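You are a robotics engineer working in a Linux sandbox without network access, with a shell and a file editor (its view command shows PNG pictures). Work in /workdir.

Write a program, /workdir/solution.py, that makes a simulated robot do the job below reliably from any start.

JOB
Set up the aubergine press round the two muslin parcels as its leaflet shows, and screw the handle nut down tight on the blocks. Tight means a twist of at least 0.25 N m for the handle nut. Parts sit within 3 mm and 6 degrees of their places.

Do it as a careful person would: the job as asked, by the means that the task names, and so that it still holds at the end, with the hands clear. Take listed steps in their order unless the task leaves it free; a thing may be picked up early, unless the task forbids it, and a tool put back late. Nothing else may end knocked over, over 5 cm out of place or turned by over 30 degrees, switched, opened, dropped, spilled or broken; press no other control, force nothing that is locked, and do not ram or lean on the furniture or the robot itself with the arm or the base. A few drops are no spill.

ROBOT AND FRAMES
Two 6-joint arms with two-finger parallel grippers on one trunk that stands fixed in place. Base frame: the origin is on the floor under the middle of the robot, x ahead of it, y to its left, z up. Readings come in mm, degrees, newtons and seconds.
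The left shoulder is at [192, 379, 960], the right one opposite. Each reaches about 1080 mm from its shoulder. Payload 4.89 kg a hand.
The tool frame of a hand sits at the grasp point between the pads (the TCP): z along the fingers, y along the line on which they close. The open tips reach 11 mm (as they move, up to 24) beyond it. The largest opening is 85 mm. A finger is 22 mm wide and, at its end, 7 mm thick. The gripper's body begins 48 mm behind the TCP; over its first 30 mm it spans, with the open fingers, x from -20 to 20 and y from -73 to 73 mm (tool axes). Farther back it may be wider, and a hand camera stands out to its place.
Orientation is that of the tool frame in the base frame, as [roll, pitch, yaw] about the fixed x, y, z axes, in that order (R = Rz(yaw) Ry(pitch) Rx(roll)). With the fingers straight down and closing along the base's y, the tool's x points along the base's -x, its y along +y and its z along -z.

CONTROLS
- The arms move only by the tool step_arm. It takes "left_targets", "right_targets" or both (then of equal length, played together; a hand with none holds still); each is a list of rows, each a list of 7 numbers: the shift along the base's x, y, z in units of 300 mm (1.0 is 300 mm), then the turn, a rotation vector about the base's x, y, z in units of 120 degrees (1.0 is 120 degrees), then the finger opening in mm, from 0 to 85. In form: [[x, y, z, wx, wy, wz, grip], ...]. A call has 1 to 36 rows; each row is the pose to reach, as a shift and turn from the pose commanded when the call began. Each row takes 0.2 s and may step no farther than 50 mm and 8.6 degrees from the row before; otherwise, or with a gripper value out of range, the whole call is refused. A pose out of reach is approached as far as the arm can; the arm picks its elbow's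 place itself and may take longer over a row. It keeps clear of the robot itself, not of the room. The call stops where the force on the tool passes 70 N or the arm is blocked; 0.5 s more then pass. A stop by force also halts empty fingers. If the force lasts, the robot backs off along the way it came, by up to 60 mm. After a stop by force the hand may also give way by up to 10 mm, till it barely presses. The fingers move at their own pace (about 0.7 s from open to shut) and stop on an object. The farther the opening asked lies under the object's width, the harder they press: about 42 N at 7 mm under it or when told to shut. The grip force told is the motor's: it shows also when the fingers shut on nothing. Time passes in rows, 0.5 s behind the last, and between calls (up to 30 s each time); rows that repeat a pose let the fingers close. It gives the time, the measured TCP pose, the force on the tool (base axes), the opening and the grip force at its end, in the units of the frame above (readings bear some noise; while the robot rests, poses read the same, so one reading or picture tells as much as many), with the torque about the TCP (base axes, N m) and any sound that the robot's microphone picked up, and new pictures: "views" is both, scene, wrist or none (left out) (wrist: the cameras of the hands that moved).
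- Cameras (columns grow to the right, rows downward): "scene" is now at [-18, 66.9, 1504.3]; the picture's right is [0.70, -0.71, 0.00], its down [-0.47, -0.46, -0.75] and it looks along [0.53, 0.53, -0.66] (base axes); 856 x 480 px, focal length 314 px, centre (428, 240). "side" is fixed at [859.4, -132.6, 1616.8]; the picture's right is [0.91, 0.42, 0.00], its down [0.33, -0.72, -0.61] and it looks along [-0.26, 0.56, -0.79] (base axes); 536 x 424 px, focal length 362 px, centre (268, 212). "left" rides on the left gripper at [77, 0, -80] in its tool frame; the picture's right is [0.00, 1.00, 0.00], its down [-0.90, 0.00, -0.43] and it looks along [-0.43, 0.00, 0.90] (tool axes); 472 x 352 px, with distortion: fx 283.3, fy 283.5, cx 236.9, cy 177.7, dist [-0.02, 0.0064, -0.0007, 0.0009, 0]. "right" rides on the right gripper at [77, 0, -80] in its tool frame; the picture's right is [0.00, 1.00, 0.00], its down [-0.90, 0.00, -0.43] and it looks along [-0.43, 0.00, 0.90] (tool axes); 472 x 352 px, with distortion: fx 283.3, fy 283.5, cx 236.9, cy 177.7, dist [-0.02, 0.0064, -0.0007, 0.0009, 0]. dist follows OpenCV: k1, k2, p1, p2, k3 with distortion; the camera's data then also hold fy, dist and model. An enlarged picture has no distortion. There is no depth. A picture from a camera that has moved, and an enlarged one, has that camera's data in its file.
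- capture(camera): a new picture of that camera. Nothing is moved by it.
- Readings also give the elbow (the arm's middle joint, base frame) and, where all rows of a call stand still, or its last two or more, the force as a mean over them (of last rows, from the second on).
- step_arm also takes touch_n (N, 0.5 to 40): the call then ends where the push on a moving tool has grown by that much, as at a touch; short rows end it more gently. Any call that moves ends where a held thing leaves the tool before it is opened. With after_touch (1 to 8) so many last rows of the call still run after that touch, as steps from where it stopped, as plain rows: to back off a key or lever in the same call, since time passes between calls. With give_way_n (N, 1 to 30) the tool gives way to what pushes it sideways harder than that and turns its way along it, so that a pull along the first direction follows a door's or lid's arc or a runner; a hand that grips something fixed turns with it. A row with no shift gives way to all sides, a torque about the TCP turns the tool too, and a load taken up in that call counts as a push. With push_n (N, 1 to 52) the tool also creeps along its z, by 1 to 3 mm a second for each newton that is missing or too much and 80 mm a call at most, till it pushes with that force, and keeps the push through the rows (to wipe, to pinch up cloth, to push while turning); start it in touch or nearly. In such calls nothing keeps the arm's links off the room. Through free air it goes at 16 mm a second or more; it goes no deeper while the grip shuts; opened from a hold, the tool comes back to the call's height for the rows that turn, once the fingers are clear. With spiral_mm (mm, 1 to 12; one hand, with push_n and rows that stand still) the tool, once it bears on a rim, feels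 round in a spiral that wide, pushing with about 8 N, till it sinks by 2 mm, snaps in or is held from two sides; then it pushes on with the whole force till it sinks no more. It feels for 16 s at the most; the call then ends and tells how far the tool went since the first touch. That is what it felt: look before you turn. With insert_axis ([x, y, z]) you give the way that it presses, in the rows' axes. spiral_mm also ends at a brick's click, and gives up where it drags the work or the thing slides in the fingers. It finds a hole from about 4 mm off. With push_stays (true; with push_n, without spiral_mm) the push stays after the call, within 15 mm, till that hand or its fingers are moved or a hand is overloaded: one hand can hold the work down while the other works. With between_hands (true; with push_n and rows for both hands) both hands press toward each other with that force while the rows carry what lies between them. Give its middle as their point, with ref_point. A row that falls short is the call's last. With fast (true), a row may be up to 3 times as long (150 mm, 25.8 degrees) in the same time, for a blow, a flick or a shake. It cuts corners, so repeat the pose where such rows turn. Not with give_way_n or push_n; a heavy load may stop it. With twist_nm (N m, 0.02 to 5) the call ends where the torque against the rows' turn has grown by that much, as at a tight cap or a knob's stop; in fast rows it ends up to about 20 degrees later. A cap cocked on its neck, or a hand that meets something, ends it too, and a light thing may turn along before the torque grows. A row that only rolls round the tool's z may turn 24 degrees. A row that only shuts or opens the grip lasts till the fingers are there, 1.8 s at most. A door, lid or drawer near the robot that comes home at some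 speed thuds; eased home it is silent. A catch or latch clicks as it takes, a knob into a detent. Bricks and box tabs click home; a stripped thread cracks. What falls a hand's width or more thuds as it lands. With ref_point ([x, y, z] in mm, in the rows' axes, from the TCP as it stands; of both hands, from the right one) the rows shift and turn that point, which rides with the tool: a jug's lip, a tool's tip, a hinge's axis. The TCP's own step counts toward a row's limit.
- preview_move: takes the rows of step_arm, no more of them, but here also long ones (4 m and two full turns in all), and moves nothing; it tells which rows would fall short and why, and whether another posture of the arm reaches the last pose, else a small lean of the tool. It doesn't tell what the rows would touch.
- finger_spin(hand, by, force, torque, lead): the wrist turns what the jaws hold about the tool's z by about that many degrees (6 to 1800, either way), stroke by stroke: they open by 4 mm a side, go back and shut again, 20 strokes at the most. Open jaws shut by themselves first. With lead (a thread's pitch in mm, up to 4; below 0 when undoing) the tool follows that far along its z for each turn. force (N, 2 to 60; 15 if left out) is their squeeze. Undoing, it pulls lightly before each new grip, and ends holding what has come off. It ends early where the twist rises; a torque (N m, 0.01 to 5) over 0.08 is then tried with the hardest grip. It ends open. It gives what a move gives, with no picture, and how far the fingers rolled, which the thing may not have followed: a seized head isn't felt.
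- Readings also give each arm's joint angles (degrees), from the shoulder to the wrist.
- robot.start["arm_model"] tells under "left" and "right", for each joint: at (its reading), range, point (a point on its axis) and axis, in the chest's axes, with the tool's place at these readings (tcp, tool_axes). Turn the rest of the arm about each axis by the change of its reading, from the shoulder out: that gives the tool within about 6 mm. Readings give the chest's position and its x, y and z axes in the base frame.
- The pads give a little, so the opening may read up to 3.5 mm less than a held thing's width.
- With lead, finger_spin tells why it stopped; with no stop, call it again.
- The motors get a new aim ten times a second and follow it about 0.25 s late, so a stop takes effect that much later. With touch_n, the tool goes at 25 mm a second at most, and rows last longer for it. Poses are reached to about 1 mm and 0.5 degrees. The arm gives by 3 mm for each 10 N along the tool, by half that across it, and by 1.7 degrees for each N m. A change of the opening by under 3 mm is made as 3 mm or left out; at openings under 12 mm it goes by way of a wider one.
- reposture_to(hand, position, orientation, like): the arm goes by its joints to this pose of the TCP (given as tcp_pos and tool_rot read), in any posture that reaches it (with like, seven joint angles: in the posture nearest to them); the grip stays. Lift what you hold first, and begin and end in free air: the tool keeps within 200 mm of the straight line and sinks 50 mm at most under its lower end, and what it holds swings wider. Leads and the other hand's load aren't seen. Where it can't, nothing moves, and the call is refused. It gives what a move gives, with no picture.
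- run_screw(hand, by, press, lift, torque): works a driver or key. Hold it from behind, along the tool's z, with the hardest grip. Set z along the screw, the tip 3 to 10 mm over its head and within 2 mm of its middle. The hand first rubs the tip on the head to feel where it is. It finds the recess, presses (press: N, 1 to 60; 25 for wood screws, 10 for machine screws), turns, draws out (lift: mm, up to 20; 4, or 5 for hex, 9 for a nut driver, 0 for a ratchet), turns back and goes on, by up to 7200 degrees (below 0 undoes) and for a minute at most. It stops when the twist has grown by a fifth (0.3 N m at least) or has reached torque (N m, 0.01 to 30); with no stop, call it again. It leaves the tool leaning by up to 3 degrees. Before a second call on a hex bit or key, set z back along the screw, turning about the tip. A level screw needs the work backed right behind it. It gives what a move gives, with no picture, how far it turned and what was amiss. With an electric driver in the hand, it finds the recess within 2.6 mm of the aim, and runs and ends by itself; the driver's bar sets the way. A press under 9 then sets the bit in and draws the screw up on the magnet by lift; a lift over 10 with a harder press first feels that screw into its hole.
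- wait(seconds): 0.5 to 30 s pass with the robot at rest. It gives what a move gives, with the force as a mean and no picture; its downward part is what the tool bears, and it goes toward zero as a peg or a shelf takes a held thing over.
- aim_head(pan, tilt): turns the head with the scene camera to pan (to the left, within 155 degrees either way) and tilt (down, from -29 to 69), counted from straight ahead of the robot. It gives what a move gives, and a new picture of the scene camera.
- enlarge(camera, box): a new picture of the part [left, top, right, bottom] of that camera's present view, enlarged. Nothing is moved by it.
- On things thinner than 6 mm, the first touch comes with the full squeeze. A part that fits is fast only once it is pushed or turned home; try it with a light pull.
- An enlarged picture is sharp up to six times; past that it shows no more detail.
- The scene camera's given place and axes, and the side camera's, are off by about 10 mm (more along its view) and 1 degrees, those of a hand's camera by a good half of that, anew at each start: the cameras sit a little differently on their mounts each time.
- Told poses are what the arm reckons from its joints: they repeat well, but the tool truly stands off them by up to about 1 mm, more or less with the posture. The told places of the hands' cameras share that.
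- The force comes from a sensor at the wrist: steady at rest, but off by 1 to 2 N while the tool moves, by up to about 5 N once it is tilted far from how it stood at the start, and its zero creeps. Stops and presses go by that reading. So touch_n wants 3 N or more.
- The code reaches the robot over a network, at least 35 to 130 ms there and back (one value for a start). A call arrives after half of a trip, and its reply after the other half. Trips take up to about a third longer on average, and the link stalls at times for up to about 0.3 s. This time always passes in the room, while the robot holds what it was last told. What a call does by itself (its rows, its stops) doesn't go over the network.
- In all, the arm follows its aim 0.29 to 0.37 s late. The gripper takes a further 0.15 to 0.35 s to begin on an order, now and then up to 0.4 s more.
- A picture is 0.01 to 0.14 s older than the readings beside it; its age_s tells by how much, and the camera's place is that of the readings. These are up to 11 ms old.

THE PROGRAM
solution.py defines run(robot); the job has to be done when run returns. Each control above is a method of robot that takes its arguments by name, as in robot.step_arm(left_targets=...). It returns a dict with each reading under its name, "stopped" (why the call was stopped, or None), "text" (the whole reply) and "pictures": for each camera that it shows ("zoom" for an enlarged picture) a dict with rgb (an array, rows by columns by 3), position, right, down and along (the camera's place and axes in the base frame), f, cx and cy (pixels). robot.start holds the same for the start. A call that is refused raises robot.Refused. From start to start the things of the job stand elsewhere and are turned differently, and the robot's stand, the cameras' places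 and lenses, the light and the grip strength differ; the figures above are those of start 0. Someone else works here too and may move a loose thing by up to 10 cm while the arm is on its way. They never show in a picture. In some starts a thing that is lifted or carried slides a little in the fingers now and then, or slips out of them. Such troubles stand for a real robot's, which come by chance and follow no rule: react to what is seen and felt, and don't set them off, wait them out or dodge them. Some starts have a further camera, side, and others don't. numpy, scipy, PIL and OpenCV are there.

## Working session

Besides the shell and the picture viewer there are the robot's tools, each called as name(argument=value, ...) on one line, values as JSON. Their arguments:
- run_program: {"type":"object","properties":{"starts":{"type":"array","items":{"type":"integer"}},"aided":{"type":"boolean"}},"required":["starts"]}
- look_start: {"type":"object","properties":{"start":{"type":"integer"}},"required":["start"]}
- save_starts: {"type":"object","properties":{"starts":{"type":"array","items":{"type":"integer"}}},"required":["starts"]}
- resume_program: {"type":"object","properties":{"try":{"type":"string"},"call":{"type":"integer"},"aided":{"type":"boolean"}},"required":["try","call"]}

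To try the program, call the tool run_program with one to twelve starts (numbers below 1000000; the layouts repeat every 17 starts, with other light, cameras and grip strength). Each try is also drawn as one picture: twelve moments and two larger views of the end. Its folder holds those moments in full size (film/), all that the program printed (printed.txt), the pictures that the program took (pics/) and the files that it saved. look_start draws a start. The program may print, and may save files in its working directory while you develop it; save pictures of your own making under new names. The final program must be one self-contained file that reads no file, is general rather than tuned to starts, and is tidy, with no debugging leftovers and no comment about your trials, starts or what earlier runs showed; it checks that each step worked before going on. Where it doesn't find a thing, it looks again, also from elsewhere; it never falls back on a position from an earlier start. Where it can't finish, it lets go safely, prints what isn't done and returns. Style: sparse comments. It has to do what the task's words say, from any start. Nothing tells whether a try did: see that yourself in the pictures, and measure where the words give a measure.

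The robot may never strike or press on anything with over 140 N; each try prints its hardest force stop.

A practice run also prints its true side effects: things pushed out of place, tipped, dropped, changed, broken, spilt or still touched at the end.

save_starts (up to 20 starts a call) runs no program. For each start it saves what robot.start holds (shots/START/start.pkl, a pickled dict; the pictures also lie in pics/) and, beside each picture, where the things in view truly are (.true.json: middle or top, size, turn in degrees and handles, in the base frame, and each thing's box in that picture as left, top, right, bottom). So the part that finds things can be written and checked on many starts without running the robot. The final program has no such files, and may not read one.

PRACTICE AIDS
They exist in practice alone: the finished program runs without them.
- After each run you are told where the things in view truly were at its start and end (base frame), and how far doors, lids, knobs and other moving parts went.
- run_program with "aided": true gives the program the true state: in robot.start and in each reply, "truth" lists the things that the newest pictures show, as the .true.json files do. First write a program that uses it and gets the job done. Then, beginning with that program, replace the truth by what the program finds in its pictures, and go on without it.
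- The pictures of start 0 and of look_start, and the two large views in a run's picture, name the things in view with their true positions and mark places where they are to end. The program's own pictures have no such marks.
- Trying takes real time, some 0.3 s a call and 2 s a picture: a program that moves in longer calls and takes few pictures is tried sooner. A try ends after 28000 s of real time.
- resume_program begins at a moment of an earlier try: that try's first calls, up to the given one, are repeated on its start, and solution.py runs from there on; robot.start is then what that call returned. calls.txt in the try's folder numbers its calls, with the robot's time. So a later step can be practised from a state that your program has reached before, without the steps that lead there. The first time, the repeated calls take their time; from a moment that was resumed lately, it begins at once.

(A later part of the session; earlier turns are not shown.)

```bash
cd /workdir; ls; wc -l src/*.py; cp -r src dev/src_056; cat src/f_job.py
```

```text
dev
k0.py
m0.png
m1.png
pics
runs
shots
solution.py
src
start0
tr.py
   310 src/a_shapes.py
   204 src/b_vision.py
   298 src/c_search.py
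   231 src/d_arm.py
   385 src/e_grasps.py
  1014 src/f_job.py
  2442 total


# ---------------------------------------------------------------- the bench

class Bench:
    """Knows where things are, and looks for them."""

    def __init__(self, robot):
        self.robot = robot
        self.arms = [Arm(robot, name) for name in HANDS]
        self.pan = self.frame = None
        self.fixtures, self.trays, self.loose, self.built = [], {}, [], {}
        self.views, self.homes, self.refuted = [], [], []
        self.searched = self.shaken = False

    def things(self, *without):
        return [body for body in (self.pan, *self.loose, *self.built.values()) if body and body not in without]

    def obstacles(self, *without):
        return [*self.things(*without), *self.fixtures, *self.trays.values()]

    def missing(self, shape):
        return KIT[shape].count - sum(body.shape is shape for body in self.things())

    @property
    def complete(self):
        return not any(map(self.missing, KIT))

    def in_press(self, body):
        return body.heights[0] > TRAY + 3 and norm((body.middle - self.pan.middle)[:2]) < 90

    @property
    def ready(self):
        return [arm for arm in self.arms if arm.calibrated]

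    def parking(self, arm):
        """A pose near an arm's shoulder, as far from the pan as the room allows."""
        places = [at(*arm.shoulder[:2], 1080, bearing) @ shift(470) @ DOWN for bearing in range(-25, 26, 5)]
        places = [place for place in places if arm.clearance(place, self.fixtures, 85) > 25] or places
        pan = np.zeros(3) if self.pan is None else self.pan.middle
        return max(places, key=lambda p: arm.side * np.cross(pan - arm.shoulder, p[:3, 3] - arm.shoulder)[2])

    def park(self, arm):
        place, other = self.parking(arm), self.arms[arm is self.arms[0]]
        if norm((place - arm.pose)[:3, 3]) > 60:
            arm.travel(place, self.obstacles() + other.bulk)
        other.neighbour = [Body(PARKED_ARM, arm.pose)]

    def employ(self, arm):
        for other in self.arms:
            if other is not arm:
                self.park(other)

    def head_views(self):
        yield View(self.robot.start["pictures"]["scene"])
        for arm in self.arms:
            self.park(arm)
        for pan in (0, 40, -40):
            yield View(self.robot.aim_head(pan=pan, tilt=40)["pictures"]["scene"])
        if "side" in self.robot.start["pictures"]:
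            yield View(self.robot.capture(camera="side")["pictures"]["side"])

    def find_press(self, first=0):
        for view in islice(self.head_views(), first, None):
            centre = spot_pan(view, (750, 0), 750)
            table = None if centre is None else spot_table(view, centre)
            if table is not None:
                self.pan, self.frame = Body(PAN, at(*centre, TABLE)), table
                for arm in self.arms:
                    arm.table = table
                # Till the leaflet is measured, the arms keep out of all the room that it might take.
                self.fixtures = [Body(ROOM, table)] + [Body(LEAFLET, table @ shift(x, 185)) for x in (-60, 60)]
                return
        raise Trouble("the pan on its table isn't in sight")

    def calibrate(self, arm):
        """Finds the hand camera's mount and the pan from six views of it."""
        poses = []
        for distance, *aim in ((250, 0, 0), (330, 10, 22), (330, 10, -22), (250, 0, 0), (380, -14, 0), (300, 14, 0)):
            options = arm.viewpoints(self.pan.pose[:3, 3] + 25 * UP, distance, self.obstacles(), aim)
            options = [p for p in options if (p @ CAMERA)[2, 2] < -0.72]
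            if options:
                poses.append(max(options, key=lambda p: -0.01 * lean(p) + min(
                    [2.0] + [norm(p[:3, :3] - q[:3, :3]) for q in poses])))
        if len(poses) < 5:
            return
        self.employ(arm)
        sightings = []
        for pose in 3 * sorted(poses, key=lambda p: arm.posture(p).roll):
            arm.travel(pose, self.obstacles(), opening=85)
            view = arm.look(apply(self.pan.pose, prism(arc(115), 0, 30)))
            pan = sight_pan(view, self.pan.pose[:2, 3])
            if pan is None:
                centre = spot_pan(arm.look(), self.pan.pose[:2, 3], 250)
                self.pan.pose = self.pan.pose if centre is None else at(*centre, TABLE)
                continue
            self.pan.pose = at(*pan.pose[:2, 3], TABLE)
            sightings = [*sightings, (view, pan)][-len(poses):]
            result = solve_mount(sightings) if len(sightings) == len(poses) else None
            if result is not None:
                (arm.mount, self.pan.pose), arm.cast, arm.calibrated = result, table_colour(sightings), True
                log("cal", arm.name, untwist(arm.mount), self.pan)
                return

    def views_of(self, spot, points=None):
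        """Three views of a spot on the table from different sides, enlarged to the points if there are any."""
        target, views = np.r_[spot[:2], TABLE + 50], []
        arm = min(self.ready, key=lambda a: norm(a.shoulder - target))
        self.employ(arm)
        options = (arm.viewpoints(target, 400, self.obstacles(), (8, 0))
                   or arm.viewpoints(target, 520, self.obstacles(), (8, 0)))
        outward = np.sign(apply(inv(self.frame), target)[0]) or 1
        for x, y in ((-95, -160), (105, -90), (5, 80))[:len(options)]:
            eye, now = target + self.frame[:3, :3] @ (outward * x, y, 0), arm.posture(arm.pose, 5)
            costs = [norm((p @ CAMERA)[:2, 3] - eye[:2]) + 0.4 * abs(arm.posture(p).roll - (now.roll if now else 0))
                     for p in options]
            arm.travel(options.pop(np.argmin(costs)), self.obstacles(), opening=85)
            views.append(arm.look(points))
        if points is None:
            self.views = (self.views + views)[-9:]
        return views

    def on_table(self, body, views):
        x, y, _ = apply(inv(self.frame), body.middle)
        showing = sum(view.shows(body.middle[None], self.fixtures)[0] for view in views)
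        return abs(x) < HALF_WIDTH and y > -FRONT - 15 and showing > 1 and min(map(body.gap, self.fixtures)) > -10

    def resting(self, views, spot, shapes, fallen):
        """Candidates for the missing parts of these shapes that rest level round a spot."""
        for shape in filter(self.missing, shapes):
            for rest in KIT[shape].rests[:None if fallen else 1]:
                for body in search(shape, views, spot, 280, rest=rest, count=KIT[shape].count + 3):
                    if self.on_table(body, views):
                        fit(body, views, on_level(body, height=3), windows=(3, 2, 1.5))
                        merit = likeness(body, views) / KIT[shape].sure
                        settle(body, views, self.things())
                        yield merit, body

    def borne(self, body):
        """Whether the table or other things lie under a body on all sides of its middle."""
        points = apply(body.pose, body.shape.points)
        touching = np.any([points[:, 2] < TRAY + 14] + [other.distance(points) < 8 for other in self.obstacles()], 0)
        return ((points[touching] - body.middle)[:, :2] @ arc(1, 8).T > -6).any(0).all()

    def slanted(self, views, spot, half):
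        """Candidates for the missing parts that lie anyhow round a spot."""
        for shape in filter(self.missing, KIT):
            for body in tumble(shape, views, spot, half, self.obstacles()):
                fit(body, views, anyhow(body), self.things(), (3, 2, 1.5))
                if self.on_table(body, views) and self.borne(body):
                    yield likeness(body, views, self.things()) / max(KIT[shape].sure, 0.36), body

    def examine(self, body):
        """Measures a candidate from close by, at whatever slant it lies; None if it isn't there."""
        views = self.views_of(body.middle, body.middle + prism(arc(body.shape.radius + 12), 0, 0))
        others = self.things()
        if len(views) < 2:
            return None
        tries = [Body(body.shape, body.pose), *tumble(body.shape, views, body.middle, 80, self.obstacles())]
        tries = [other for other in tries if norm(other.middle - body.middle) < 45]
        sure, seen = best_fit(tries, views, anyhow, others)
        held, level = best_fit([Body(body.shape, body.pose)], views, lambda b: on_level(b, height=1), others)
        log("examine", body, held, seen, sure, likeness(seen, views, others), view=views[0], bodies=[seen])
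        seen = level if held > sure - 0.04 else seen
        if seen.shape is PARCEL:
            turn_right_side_up(seen, views)
        sure = np.median([support(seen, [view], others) for view in views])
        if sure > 0.6 and likeness(seen, views, others) > KIT[body.shape].sure and self.distinct(seen, views):
            return seen
        return None

    def distinct(self, body, views):
        """Whether a candidate is more than a known part that lies at its place or in line with it."""
        core = apply(body.pose, body.shape.core)
        shares = [view.shows(2 * core - view.pose[:3, 3], self.loose).mean() for view in views]
        return body.overlap(self.things()) < 0.25 and (not views or np.median(shares) > 0.3)

    def adopt(self, candidates, views=()):
        """Takes the best candidates for loose parts; with the views that they come from, only after a close look."""
        misses = 0
        for merit, body in sorted(candidates, key=lambda candidate: -candidate[0]):
            doubted = sum(norm(body.middle - spot) < 30 for spot in self.refuted) > 1
            if merit > 1 and self.missing(body.shape) and self.distinct(body, views) and not doubted:
                seen = self.examine(body) if views else body
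                if seen is not None:
                    self.loose.append(seen)
                    log("found", seen, merit)
                else:
                    self.refuted.append(body.middle)
                    misses += 1
                    if misses == 2:
                        return

    def survey(self):
        spots = apply(self.frame, [(-265, 25, 0), (265, 25, 0)])
        sights = [self.views_of(spot) for spot in spots]
        leaflet = spot_leaflet(self.views, self.frame) if self.views else None
        log("leaflet", None if leaflet is None else untwist(inv(self.frame) @ leaflet)[[0, 1, 5]])
        if leaflet is not None:
            self.fixtures[1:] = [Body(LEAFLET, leaflet)]
        self.find_trays(self.views)
        for spot, views, shapes in zip(spots, sights, ((STAVE, HOOP), (PARCEL, BOARD, BLOCK, NUT))):
            for fallen in (False, True) if views else ():
                self.adopt(self.resting(views, spot, shapes, fallen))
        self.homes = [Body(b.shape, b.pose) for b in self.loose if b.shape is not STAVE and lean(b.pose) < 5]

    def find_trays(self, views):
        for shape, x in zip(TRAYS, (-265, 265)):
            near = self.trays[shape].pose if shape in self.trays else self.frame @ shift(x, 25)
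            showing = [view for view in views if view.frames(apply(near, shape.edges[:, :3])).mean() > 0.65]
            tray = spot_tray(shape, showing, near, self.things()) if len(showing) > 1 else None
            if tray is not None:
                log("tray", untwist(inv(near) @ tray.pose)[[0, 1, 5]], support(tray, showing, self.things()))
                self.trays[shape] = tray

    def look_round(self, spot):
        """Looks afresh at everything round a spot."""
        views = self.views_of(spot)
        if not views:
            return
        self.find_trays(views)
        if norm((self.pan.middle - spot)[:2]) < 180:
            self.find_pan(views)
            self.review()
        for body in [body for body in self.loose if not self.in_press(body)]:
            corners, others = apply(body.pose, body.shape.corners), self.obstacles(body)
            showing = [v for v in views if v.frames(corners).all() and v.shows(corners, others).mean() > 0.6]
            near = norm((body.middle - spot)[:2]) < 230
            if near and len(showing) > 1 and support(body, showing, self.things(body)) < 0.4:
                self.loose.remove(body)
                log("gone", body)
        self.adopt(self.resting(views, spot, KIT, True), views)
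        self.adopt(self.slanted(views, spot, 210), views)

    def seek(self, near):
        """Searches the table, from near a spot outward, until no part is missing."""
        spots = apply(self.frame, [(-265, 25, 0), (265, 25, 0), (0, -40, 0), (-330, 200, 0), (330, 200, 0),
                                   (-450, -40, 0), (450, -40, 0)])
        for spot in sorted(spots, key=lambda spot: norm((spot - near)[:2])):
            if not self.complete and not self.searched:
                self.look_round(spot)
        self.searched = not self.complete

    def find_pan(self, views):
        def merit(pan):
            built = [Body(b.shape, pan.pose @ inv(self.pan.pose) @ b.pose) for b in self.built.values()]
            fit(pan, views, on_level(pan), built, (3, 2, 1.5, 1))
            spout = np.mean([is_red(v, apply(pan.pose, SPOUT)) for v in views])
            return support(pan, views, built) + 0.1 * spout
        guesses = [self.pan, *search(PAN, views, self.pan.middle, 150, TABLE, count=2)]
        pans = [Body(PAN, guess.pose @ turn(z=yaw)) for guess in guesses for yaw in range(0, 360, 45)]
        best, pan = max(((merit(pan), pan) for pan in pans), key=lambda option: option[0])
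        log("find_pan", pan, best, view=views[0], bodies=[pan])
        if best > 0.45:
            self.move_press(pan.pose)

    def move_press(self, pose):
        for body in list(filter(self.in_press, self.things(self.pan))):
            body.pose = pose @ inv(self.pan.pose) @ body.pose
        self.pan.pose = pose

    def measure_pan(self, views, held=()):
        """Measures the pan's place anew; False if too little of it shows there."""
        others = [*filter(self.in_press, self.things(self.pan)), *held]
        tries = [Body(PAN, shift(*offset) @ self.pan.pose) for offset in [(0, 0), *arc(3.5, 6)]]
        sure, pan = best_fit(tries, views, lambda body: on_level(body, 2, 1), others, (2, 1.5, 1, 0.8), 0.25)
        log("pan", untwist(inv(self.pan.pose) @ pan.pose)[[0, 1, 5]], sure, view=views[0], bodies=[pan] + others)
        if sure < 0.45:
            return False
        self.move_press(pan.pose)
        return True

    def check_press(self, view, held=()):
        """Makes sure of the press's place; where little of the pan shows, the parts in it vouch for it."""
        if not self.measure_pan([view], held):
            if sum(support(body, [view], [*self.things(body), *held]) > 0.6 for body in self.built.values()) < 2:
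                raise Lost(self.pan)

    def measure_hoop(self, views):
< truncated lines 299-738 >
...les(), arm.width + 3) < -2:
                raise Trouble(f"the {shape.name} lies badly in the fingers")
            deeper = 0 if entry.drop else 2.5 + arm.slid
            arm.lower(raised(target(), -deeper), entry.straight, 18 if shape in (STAVE, NUT) else 8)
            log("set", untwist(inv(target()) @ arm.pose), arm.force, arm.torque, arm.stopped)
            if attempt and shape in (STAVE, NUT) and arm.gripping and (arm.pose - target())[2, 3] > entry.sag:
                arm.feel_in()
                log("spiral", untwist(inv(target()) @ arm.pose), arm.force, arm.stopped)
            if entry.drop and arm.stopped:
                arm.rise(0.8)
            view, body = self.look_at_press(arm, False), arm.held
            height = misfit(body, [self.pan.pose @ place])[0][2]
            down = height < entry.sag + 1.8 * attempt * (shape is BLOCK)
            if down and not entry.drop:
                body.pose = raised(body.pose, -height)
                if shape is not STAVE:
                    fit(body, [view], on_level(body, 0.5, 0.5), self.things(), (2, 1.5, 1, 0.8))
                arm.load.pose = inv(arm.pose) @ body.pose
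            offset, angle = misfit(body, [self.pan.pose @ place])
            log("seat", offset, angle, "height", height, support(body, [view], self.things()), view=view, bodies=[body])
            if down and (shape is STAVE or norm(offset[:2]) < 1.5 + 0.4 * attempt and angle < 3.5):
                self.built[k] = Body(shape, raised(self.let_go(arm).pose, -entry.drop))
                return self.inspect(arm, k)
            if arm.slid > 5 and not down:
                break
            arm.rise(6 if down else 12)
        raise Trouble(f"the {shape.name} doesn't go into its place", self.pan.middle)

    def inspect(self, arm, k):
        """Checks the part just set, and the others of its kind."""
        view, right = arm.look(apply(self.pan.pose, prism(arc(90), 0, 110))), True
        self.check_press(view)
        for j, body in self.built.items():
            if body.shape is STEPS[k].shape:
                goals, others = self.places(j), self.things(body)
                poses = [body.pose, min(goals, key=lambda goal: norm(goal - body.pose))]
                poses += [body.pose @ turn(z=yaw) for yaw in (-4, 4) if body.shape is PARCEL]
                tries = [Body(body.shape, pose) for pose in poses]
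                sure, seen = best_fit(tries, [view], lambda b: on_level(b, yaw=2, height=0.3, tilt=0.5), others)
                log("placed" if j == k else "  other", j, *misfit(seen, goals), sure, *["WRONG"][:int(disorder(seen, goals) > 1)], view=view if j == k else None, bodies=[seen])
                if j == k or sure > 0.7:
                    body.pose = seen.pose
                    right = right and sure > 0.5 and disorder(seen, goals) < 1
        self.measure_hoop([view])
        if not right:
            raise Trouble(f"a {STEPS[k].shape.name} seems to sit wrong", self.pan.middle)
        self.start_afresh()

    def push_in(self, k):
        """Slides a parcel into its place, across the room that was left for a finger."""
        def pushing(gap):
            return self.places(k)[0] @ shift(y=gap) @ PUSH

        self.pushes += 1
        arm = min(self.ready, key=lambda a: strain(a, pushing(13), 70))
        self.employ(arm)
        arm.travel(raised(pushing(13), 70), self.obstacles(), opening=0)
        self.check_press(arm.look(apply(self.pan.pose, prism(arc(95), 0, 55))))
        arm.lower(pushing(13), 70)
        if not arm.stopped:
            arm.move(pushing(0), length=2, rest=2, touch_n=8)
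            log("pushed", self.outward(k), untwist(inv(pushing(0)) @ arm.pose), arm.force, arm.stopped)
            self.built[k].pose = self.built[k].pose @ shift(y=-self.outward(k))
            arm.move(pushing(8), length=4)
        arm.rise(70)
        outlooks = [raised(self.places(k)[0] @ grasp.pose, 60) for grasp in KIT[PARCEL].grasps if grasp.cost < 2]
        arm.travel(min(outlooks, key=lambda pose: strain(arm, pose, 0)), self.obstacles(), opening=40)
        self.inspect(arm, k)

    def bend_over(self, pan):
        """How far the better arm's elbow is still bent with its hand over the spindle."""
        postures = [arm.posture(pan @ at(0, 0, NUT_START + 28, yaw) @ HUB_GRASP.pose, 1.0)
                    for arm in self.ready for yaw in (0, 180)]
        return max((posture.bend for posture in postures if posture), default=0)

    def fetch_press(self):
        """Brings the press within the arms' reach."""
        move = max(self.press_moves(), default=None,
                   key=lambda move: min(self.bend_over(move @ self.pan.pose), 38) - norm(move[:2, 3]) / 20)
        if move is None or not self.carry_press(move):
            raise Trouble("the press is out of reach")

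    def carry_press(self, move):
        """Lifts the press by its spindle and shifts it; False if no hand gets there."""
        plan = best_plan(self.ready, self.pan, [move @ self.pan.pose], self.obstacles(self.pan), self.shunned)
        if plan is None:
            return False
        arm = plan.arm
        self.employ(arm)
        arm.travel(raised(self.pan.pose @ plan.grasp.pose, 50), self.obstacles(), opening=40)
        self.check_press(arm.look(apply(self.pan.pose, prism(arc(95), 0, 100))))
        grip = self.pan.pose @ plan.grasp.pose
        arm.lower(grip, 40)
        arm.grip(3)
        log("fetch", move[:2, 3], arm.width, arm.force, arm.stopped)
        if not arm.gripping or abs(arm.width - plan.grasp.width) > 3:
            arm.grip(40)
            raise Lost(self.pan)
        arm.move(raised(grip, 14), length=4)
        log("lift", arm.width, arm.force, arm.stopped)
        arm.move(move @ raised(grip, 14), length=5, touch_n=15)
        arm.lower(raised(arm.pose, -20), 20, slow=20, touch=8)
        log("fetched", untwist(inv(move @ grip) @ arm.pose), arm.force, arm.stopped)
        self.move_press(shift(*(arm.pose - grip)[:2, 3]) @ self.pan.pose)
        arm.grip(40)
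        arm.rise(50)
        self.doubts.append(self.pan.middle)
        return True

    def grip_nut(self, arm, nut):
        """Takes the hub between the bar's arms, with the wrist wound back."""
        grasp = HUB_GRASP

        def target():
            return at(*self.pan.pose[:2, 3], nut.pose[2, 3], heading(nut.pose[:, 0])) @ grasp.pose

        for _ in range(2):
            posture = arm.posture(raised(target(), 28), 8.0)
            if posture is None or abs(posture.roll + 75) > 92:
                nut.pose = nut.pose @ turn(z=180)
        above, now = raised(target(), 28), arm.posture(arm.pose, 5.0)
        if now and posture and norm((arm.pose - above)[:3, 3]) < 8 and lean(arm.pose) < 2:
            arm.roll(arm.posture(above, 8.0).roll - now.roll)
        else:
            arm.travel(above, self.obstacles(), grasp.width + 13)
        view, others = arm.look(apply(self.pan.pose, prism(arc(90), 0, 150))), self.things(nut)
        self.check_press(view)
        tries = [Body(NUT, nut.pose @ turn(z=wrap(yaw, 180))) for yaw in range(0, 180, 10)]
        sure, seen = best_fit(tries, [view], lambda body: on_level(body, 1, 5, 1), others, (3, 1.5, 1))
        log("nut", untwist(inv(nut.pose) @ seen.pose), seen.pose[2, 3] - TABLE, sure, view=view, bodies=[seen])
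        if sure < 0.4:
            raise Trouble("the nut isn't seen on the spindle")
        nut.pose = seen.pose
        arm.lower(target(), 24, slow=0)
        if arm.pose[2, 3] > target()[2, 3] + 3:
            raise Trouble("the fingers don't get down to the nut's hub")
        arm.grip(grasp.width - 9)
        if not arm.gripping or abs(arm.width - grasp.width) > 3:
            raise Trouble("the fingers have no hold on the nut")

    def pull_tight(self, arm, zero, aim):
        """Turns on in small steps, till the fingers bear on the bar if need be; True once the twist is at the aim."""
        twists = []  #dev
        for _ in range(18):
            arm.play([arm.pose @ turn(z=angle) for angle in (1.5, 3, 3, 3)], twist_nm=0.5)
            twists.append(arm.torque[2] - zero)  #dev
            if arm.torque[2] - zero >= aim or arm.stopped:
                break
        log("tight", np.array(twists), aim, arm.width, arm.stopped)
        return arm.torque[2] - zero >= aim

    def screw_down(self):
        nut = self.built[len(STEPS) - 1]
        poses = [at(*nut.pose[:3, 3], yaw) @ HUB_GRASP.pose for yaw in (0, 120, 240)]
        arm = min(self.ready, key=lambda a: min(strain(a, pose, 28) for pose in poses) + self.shunned[a, NUT])
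        self.shunned[arm, NUT] += 1
        self.employ(arm)
        for _ in range(30):
            self.grip_nut(arm, nut)
            zero, hold, tight = arm.torque[2], inv(arm.pose) @ nut.pose, False
            if not arm.roll(min(180, 115 - arm.posture(arm.pose, 5.0).roll), 15, push_n=4, twist_nm=0.15):
                tight = self.pull_tight(arm, zero, TWIST_AIMS[min(self.pulls, len(TWIST_AIMS) - 1)])
                self.pulls += 1
            nut.pose = arm.pose @ hold
            log("turn", nut.pose[2, 3] - TABLE, arm.force, arm.torque, zero, arm.stopped)
            arm.grip(arm.width + 13)
            arm.rise(28)
            if tight:
                if nut.pose[2, 3] - TABLE > NUT_SEAT + 4:
                    raise Trouble("the nut binds above the blocks")
                self.tight = True
                return
        raise Trouble("the nut doesn't come tight")

    def free_hand(self, arm):
        """After a trouble: stands what the hand still holds where it is safe, and lifts the hand."""
        arm.read(self.robot.wait(seconds=0.5))
        if arm.load is None:
            arm.grip(max(arm.opening, arm.width + 10))
        elif not arm.gripping:
            self.doubts.append(arm.held.middle)
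            arm.load = None
        if arm.pose[2, 3] < TABLE + 230:
            arm.rise(40)
        if arm.load is not None:
            self.put_aside(arm)

    def put_aside(self, arm):
        """Stands the held part in the open, or else lays it there as flat as the hold allows."""
        shape, hold = arm.load.shape, inv(arm.load.pose)

        def fitting(goals):
            return (goal for goal in goals if strain(arm, goal @ hold, 60) < 5
                    and min(map(Body(shape, goal).gap, self.obstacles())) > 4
                    and arm.clearance(goal @ hold, self.obstacles(), min(85, arm.width + RELEASE)) > 0)

        def lying():
            bodies = [Body(shape, turn(z=yaw) @ turn(y=tilt) @ DOWN @ arm.load.pose)
                      for tilt in range(-54, 55, 9) for yaw in range(0, 360, 45)]
            places = np.array(self.open_places(shape, shape.radius + 5))
            for body, place in product(sorted(bodies, key=lambda b: round(b.middle[2] - b.heights[0])), places):
                yield shift(*place - (*body.middle[:2], body.heights[0])) @ body.pose

        goals = list(fitting(self.stops(shape))) or list(islice(fitting(lying()), 20))
        if not goals:
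            raise Trouble(f"there is no place for the {shape.name}")
        tries = self.shunned[arm, "aside"]
        self.shunned[arm, "aside"] += 1
        self.set_down(arm, goals[5 * tries % len(goals)], tries % 2 == 1)

    def advance(self):
        """Does the next thing that is still to do."""
        todo = [k for k in range(len(STEPS)) if k not in self.built]
        if self.frame is None or not self.ready:
            self.find_press(first=int(self.frame is not None))
            for arm in self.arms:
                self.calibrate(arm)
            if not self.ready:
                raise Trouble("no hand camera gets a good look at the pan")
        elif not self.surveyed:
            self.survey()
            self.surveyed = True
            self.seek(self.pan.middle)
        elif self.doubts:
            spot = self.doubts.pop()
            self.look_round(spot)
            if not self.doubts:
                self.seek(spot)
        elif self.shaken and self.complete and not any(map(self.in_press, self.loose)):
            self.review()
        elif len(todo) > 2 and self.bend_over(self.pan.pose) < 27:
            self.fetch_press()
        elif 1 - self.front in todo:
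            self.set_part(1 - self.front)
        elif sorted(self.built) == [0, 1] and self.outward(self.front) > 1.3 and self.pushes < 5:
            self.push_in(self.front)
        elif norm(self.skew) > 2.4 and self.pushes < 10 and not any(map(self.in_press, self.loose)):
            self.pushes += 1
            self.drag(self.built[HOOP_STEP], [-self.skew], 0.5)
        elif todo:
            self.set_part(todo[0])
        else:
            self.screw_down()

    def work(self):
        """Works until the press is tight or nothing gets it further; gives the last trouble."""
        rounds, trouble = Counter(), None
        while not self.tight and rounds[len(self.built)] < 48 and sum(rounds.values()) < 200:
            rounds[len(self.built)] += 1
            try:
                for arm in self.arms if trouble else ():
                    self.free_hand(arm)
                trouble = None
                checkpoint(self)
                self.advance()
            except (Trouble, self.robot.Refused) as error:
                trouble = error
                rounds[len(self.built)] += 6 * isinstance(error, DeadEnd)
                log("TROUBLE", str(error)[:200])
                if getattr(error, "spot", None) is not None:
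                    self.doubts.append(error.spot)
        return trouble

    def finish(self):
        """Lets go of anything still held, on whatever lies under it, and draws the arms back."""
        for arm in self.arms:
            for action in (self.free_hand, self.put_down_here, self.park):
                try:
                    action(arm)
                except (Trouble, self.robot.Refused) as error:
                    print("While clearing the hands:", error)

    def put_down_here(self, arm):
        if arm.load is not None:
            arm.lower(raised(arm.pose, TABLE - 2 - arm.held.heights[0]), 400, touch=5)
            self.let_go(arm)

    def faults(self):
        """What isn't done."""
        todo = Counter(step.shape.name for k, step in enumerate(STEPS) if k not in self.built)
        faults = [f"{count} x {name} not set" for name, count in todo.items()]
        faults += [f"a {body.shape.name} seems to sit off its place" for k, body in self.built.items()
                   if body.shape is not NUT and disorder(body, self.places(k)) > 1.15]
        faults += ["the basket leans"] * bool(self.built and norm(self.skew) > 3)
        return faults + ["the nut isn't tight"] * (not self.tight)


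def run(robot):
    job = Job(robot)
    trouble = job.work()
    job.finish()
    faults = job.faults()
    if faults:
        print("Not done:", "; ".join(faults) + ".", *([f"The last trouble: {trouble}."] if trouble else []))
    else:
        print("The press is set up and its nut is tight.")
```

```bash
cd /workdir; sed -n 296,540p src/f_job.py
```

```text
    def front(self):
        """The step of the parcel on the robot's side of the pan."""
        return int(self.pan.pose[:3, 1] @ self.pan.middle > 0)

    def places(self, k):
        """Step k's places; till the staves go in, the front parcel may wait farther out."""
        places = [self.pan.pose @ place for place in STEPS[k].places]
        if k == self.front and len(self.built) <= 2:
            places += [places[0] @ shift(y=share * FINGER_ROOM) for share in (0.5, 1)]
        return places

    def outward(self, k):
        """How far a parcel stands outside its place."""
        return (inv(self.places(k)[0]) @ self.built[k].pose @ shift(*PARCEL.middle))[1, 3] - PARCEL.middle[1]

    def sight_in_press(self, shape, views):
        """Forgets the parts of a shape in the press, and gives those that the views show there.

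        While a part is missing it may hide others, so those already set are kept.
        """
        doubted = self.things() if self.complete else self.loose
        known = [body for body in doubted if body.shape is shape and self.in_press(body)]
        self.built = {k: body for k, body in self.built.items() if body not in known}
        self.loose = [body for body in self.loose if body not in known]
        places = [self.places(k)[0] for k, step in enumerate(STEPS) if step.shape is shape]
        tries = [Body(shape, pose) for pose in places + [body.pose for body in known]]
        tries += search(shape, views, self.pan.middle, 110, places[0][2, 3], count=KIT[shape].count + 1)
        ranked, found = [], []
        for body in tries:
            others = self.things() + [other for other in known if other.gap(body) > -1]
            fit(body, views, on_level(body, height=1, tilt=1), others, (3, 2, 1.5, 1))
            merit = likeness(body, views, others)
            expected = any(norm(body.middle - other.middle) < 4 for other in known)
            if merit > 0.22 and expected or merit > 0.36 and support(body, views, others) > 0.55:
                ranked.append((merit, body))
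        for merit, body in sorted(ranked, key=lambda option: -option[0]):
            if all(body.gap(other) > -1 for other in found + self.things() if other.shape is shape):
                log("  in press", body, merit, *misfit(body, [min((p for k, s in enumerate(STEPS) if s.shape is shape for p in self.places(k)), key=lambda p: norm(p - body.pose))]))
                found.append(body)
        return found[:self.missing(shape)]

    def review(self):
        """Works out afresh which of the topmost parts sit in their places; those that sit wrong count as loose."""
        views = self.views_of(self.pan.middle, apply(self.pan.pose, prism(arc(95), 0, 150)))
        self.shaken = bool(self.built) and not self.complete
        if len(views) < 2:
            return
        self.measure_pan(views)
        self.measure_hoop(views)
        first = min(k for k in range(len(STEPS) + 1) if k not in self.built)
        if first == len(STEPS):
            return
        shape, found = STEPS[first].shape, self.sight_in_press(STEPS[first].shape, views)
        if first and not found:
            shape, found = STEPS[first - 1].shape, self.sight_in_press(STEPS[first - 1].shape, views)
        self.loose += found
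        for body, k in product(found, [k for k, step in enumerate(STEPS) if step.shape is shape]):
            places = self.places(k)
            error = disorder(body, places)
            if error < 1 or error < 1.5 and not best_plan(self.ready, body, places, self.obstacles(body), Counter()):
                self.loose.remove(body)
                self.built[k] = body
        log("review", len(self.built), len(self.loose), view=views[0], bodies=found)
        self.adopt(self.slanted(views, self.pan.middle, 120), views)

    def bare(self, points, views):
        """How much of the table under the points the views show bare."""
        table, other = bare_table(points * (1, 1, 0) + TABLE * UP, views, self.things())
        return table.sum() / max(table.sum() + other.sum(), 1)

    def press_moves(self):
        """Shifts that take the press to a free place on the bare table."""
        views, moves = self.views_of(self.pan.middle), []
        others = [body for body in self.loose + self.fixtures if not self.in_press(body)]
        for x, y in product(range(-60, 61, 15), range(-150, 81, 10)) if views else ():
            move = shift(*self.frame[:3, :3] @ (x, y, 0))
            pan = Body(PAN, move @ self.pan.pose)
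            if (apply(inv(self.frame), pan.middle)[1] > 110 - FRONT and min(map(pan.gap, others)) > 8
                    and self.bare(apply(pan.pose, prism(arc(98), 0, 0)), views) > 0.93):
                moves.append(move)
        return moves

    def open_places(self, shape, reach):
        """Places with so much room: on the bare table near the pan, on a tray, or where such a part stood."""
        def roomy(grid, room):
            free = np.min([body.distance(grid) for body in self.obstacles()], axis=0) > room
            return sorted(grid[free, :2], key=lambda p: norm(p - self.pan.middle[:2]) + 0.3 * norm(p))

        def bare(spot):
            points = np.vstack([prism(arc(r, 10) + spot, TABLE, TABLE) for r in (reach / 2, reach)])
            plain, other = bare_table(points, self.views, self.things())
            return (plain > 0).all() and other.sum() < 0.08 * plain.sum()

        table = ground(self.pan.middle, 240, 20, TABLE + 10).reshape(-1, 3)
        spots = [(*spot, TABLE) for spot in roomy(table, reach + 15) if bare(spot)]
        floors = [apply(tray.pose, ground((0, 0), 100, 10, 10).reshape(-1, 3)) for tray in self.trays.values()]
        spots += [(*spot, TRAY) for spot in (roomy(np.vstack(floors), reach) if floors else ())]
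        places = []
        for spot in spots:
            if all(norm(np.subtract(spot, place)) > 45 for place in places):
                places.append(spot)
        return places[:10] + [(*home.middle[:2], home.heights[0]) for home in self.homes if home.shape is shape]

    def stops(self, shape, *without):
        """Poses in which a part can stand upright for a while."""
        places = self.open_places(shape, norm((shape.corners - shape.middle)[:, :2], axis=1).max() + 12)
        poses = [at(*place, yaw) @ shift(*-shape.middle[:2]) for place in places for yaw in range(0, 360, 30)]
        return [pose for pose in poses if min(map(Body(shape, pose).gap, self.obstacles(*without))) > 4]


# ---------------------------------------------------------------- the job

# The fingers may slip round the hub before the first aim is reached; all lie well over the 0.25 N m asked.
TWIST_AIMS = 0.46, 0.40, 0.37, 0.35, 0.33


class Job(Bench):
    def __init__(self, robot):
        super().__init__(robot)
        self.surveyed = self.tight = False
        self.doubts, self.shunned = [], Counter()
        self.pulls = self.pushes = self.nudges = 0

    def goals(self, k):
        """The poses of step k's part.

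        A parcel's leave a finger's room beside the other parcel, a block's run through the boards' seats.
        """
        shape, places = STEPS[k]
        if shape is PARCEL and 1 - k in self.built:
            room = np.clip(FINGER_ROOM - self.outward(1 - k), 0, FINGER_ROOM + 1 if k == self.front else 1)
            places = [places[0] @ shift(y=room)]
        if shape is BLOCK:
            seats = [apply(inv(self.pan.pose) @ board.pose, [(x, 24.6, 0) for x in (-SEAT_OFFSET, SEAT_OFFSET)])
                     for board in self.built.values() if board.shape is BOARD]
            a, b = (pair[abs(pair[:, 0] - places[0][0, 3]).argmin()] for pair in seats)
            places = [at((a[0] + b[0]) / 2, 0, places[0][2, 3], heading(a - b) + yaw) for yaw in (-90, 90)]
        return [raised(self.pan.pose @ place, KIT[shape].entry.drop) for place in places]

    def options(self, k):
        """The parts for step k with their direct plans: fallen ones first, then those that leave the easiest ones."""
        shape, goals = STEPS[k].shape, self.goals(k)
        bodies = [body for body in self.loose if body.shape is shape]
        later = [j for j, step in enumerate(STEPS) if step.shape is shape and j != k and j not in self.built]
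        taking = [strains(self.ready, shape, twins(body)).min(0) for body in bodies]
        setting = [strains(self.ready, shape, self.goals(j)).min(0) for j in later]
        costs = np.array([[min((a + b).min(), 10) for b in setting] for a in taking]).reshape(len(bodies), len(later))
        options = []
        for i, body in enumerate(bodies):
            rest = np.delete(costs, i, 0)
            plan = best_plan(self.ready, body, goals, self.hindrances(body), self.shunned)
            cost = rest[linear_sum_assignment(rest)].sum() + (plan.cost if plan else 14)
            options.append(((upright(body), cost), body, plan))
        return [option[1:] for option in sorted(options, key=lambda option: option[0])]

    def hindrances(self, body):
        """What the hand must keep clear of with this part; the hoop is let go just above the staves."""
        return self.obstacles(body, *(b for b in self.built.values() if body.shape is HOOP and b.shape is STAVE))

    def set_part(self, k):
        """Sets step k's part, or brings one to where it can be set from."""
        shape = STEPS[k].shape
        if all(body.shape is not shape for body in self.loose):
            self.seek(self.pan.middle)
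        options = self.options(k)
        for body, direct in options:
            plan = direct or relay_plan(self.ready, body, self.stops(shape, body), self.goals(k),
                                        self.hindrances(body), self.shunned)
            if plan is not None:
                log("plan", k, plan.body, plan.arm.name, lean(plan.grasp.pose), plan.grasp.width, plan.opening, plan.cost, "direct" if direct else "RELAY %s" % plan.goal[:2, 3])
                self.shunned[plan.arm, id(plan.grasp)] += 1
                self.take(plan)
                return self.deliver(plan, k if direct else None)
            if not upright(body) and self.rescue(body, k):
                return
        self.doubts.append(self.pan.middle)
        jammed = any(self.in_press(body) and not upright(body) for body in self.loose)
        if jammed or not any(self.rescue(body, k) for body, _ in options if upright(body)):
            self.doubts += [body.middle for body, _ in options[:2]]
            if options and not upright(options[0][0]):
                self.stir(options[0][0])
            self.loose = [body for body in self.loose if upright(body) or body.shape is not shape]
            self.refuted.clear()
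            self.start_afresh()
            raise DeadEnd(f"no {shape.name} can be brought to its place")

    def start_afresh(self):
        self.shunned.clear()
        self.searched = False

    def rescue(self, body, k):
        """Gets a fallen part to step k's place, or upright, or at least into the open; False if there is no way."""
        others = self.obstacles(body)
        spots = apply(self.frame, list(product(range(-240, 241, 80), (-110, -30), (120, 200))))
        direct = passing_plans(self.ready, body, self.goals(k), spots, others, self.shunned)
        plans = direct or passing_plans(self.ready, body, self.stops(body.shape, body), spots, others, self.shunned)
        first, second = plans or (self.one_handed(body, others), None)
        if first is None:
            return body.heights[0] < TRAY + 10 and (self.draw_out(body) or self.make_room(body))
        log("rescue", body, body.pose[2, 2], first.arm.name, lean(body.pose @ first.grasp.pose), first.grasp.width, first.opening, *([] if second is None else ["PASS", bool(direct), second.start[:3, 3], lean(second.start @ second.grasp.pose), second.grasp.width, second.goal[:3, 3]]))
        self.take(first)
        if second is not None:
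            self.pass_on(first.arm, second)
            self.deliver(second, k if direct else None)
            self.shaken = self.shaken or bool(direct)
        elif first.goal is not None:
            self.set_down(first.arm, first.goal)
        else:
            self.put_aside(first.arm)
        return True

    def one_handed(self, body, others):
        places = self.open_places(body.shape, body.shape.radius + 5)
        plan = body.shape is PARCEL and tipping_plan(self.ready, body, places, others, self.shunned)
        return plan or next(rescues(self.ready, body, others, self.shunned), None)

    def deliver(self, plan, k):
        """Brings the held part to step k's place, or else to a stop; after a fall the press is looked over first."""
        if k is None:
            self.set_down(plan.arm, plan.goal)
        elif self.shaken and sum(map(self.missing, KIT)) == 1:
            self.put_aside(plan.arm)
            self.doubts.insert(0, self.pan.middle)
        else:
            self.put(plan.arm, k, plan.goal)

    def pass_on(self, giver, plan):
        """Hands the held part to the other arm."""
        taker, grasp = plan.arm, plan.grasp
        giver.travel(plan.start @ inv(giver.load.pose), self.obstacles())
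        taker.travel(giver.held.pose @ grasp.pose @ shift(z=-PASS_BACK), self.obstacles() + giver.bulk, plan.opening)
        self.check_hold(giver, giver.look(self.around_load(giver)))
        grip = giver.held.pose @ grasp.pose
        taker.move(grip @ shift(z=-PASS_BACK), grip, length=5, touch_n=6)
        arrived = norm((taker.pose - grip)[:3, 3]) < 4
        if arrived:
            taker.grip(grasp.width - 8)
        log("pass", untwist(inv(grip) @ taker.pose), taker.width, taker.force, taker.stopped, view=taker.look(), bodies=[giver.held])
        passed = arrived and taker.gripping and abs(taker.width + 0.5 - grasp.width) < 3
        if passed:
            taker.load, taker.slid, giver.load = Body(giver.load.shape, inv(taker.pose) @ giver.held.pose), 0.0, None
        idle = giver if passed else taker
        idle.grip(giver.width + 8 if passed else plan.opening)
        idle.move(idle.pose @ shift(z=-PASS_BACK), length=10)
        self.park(idle)
```

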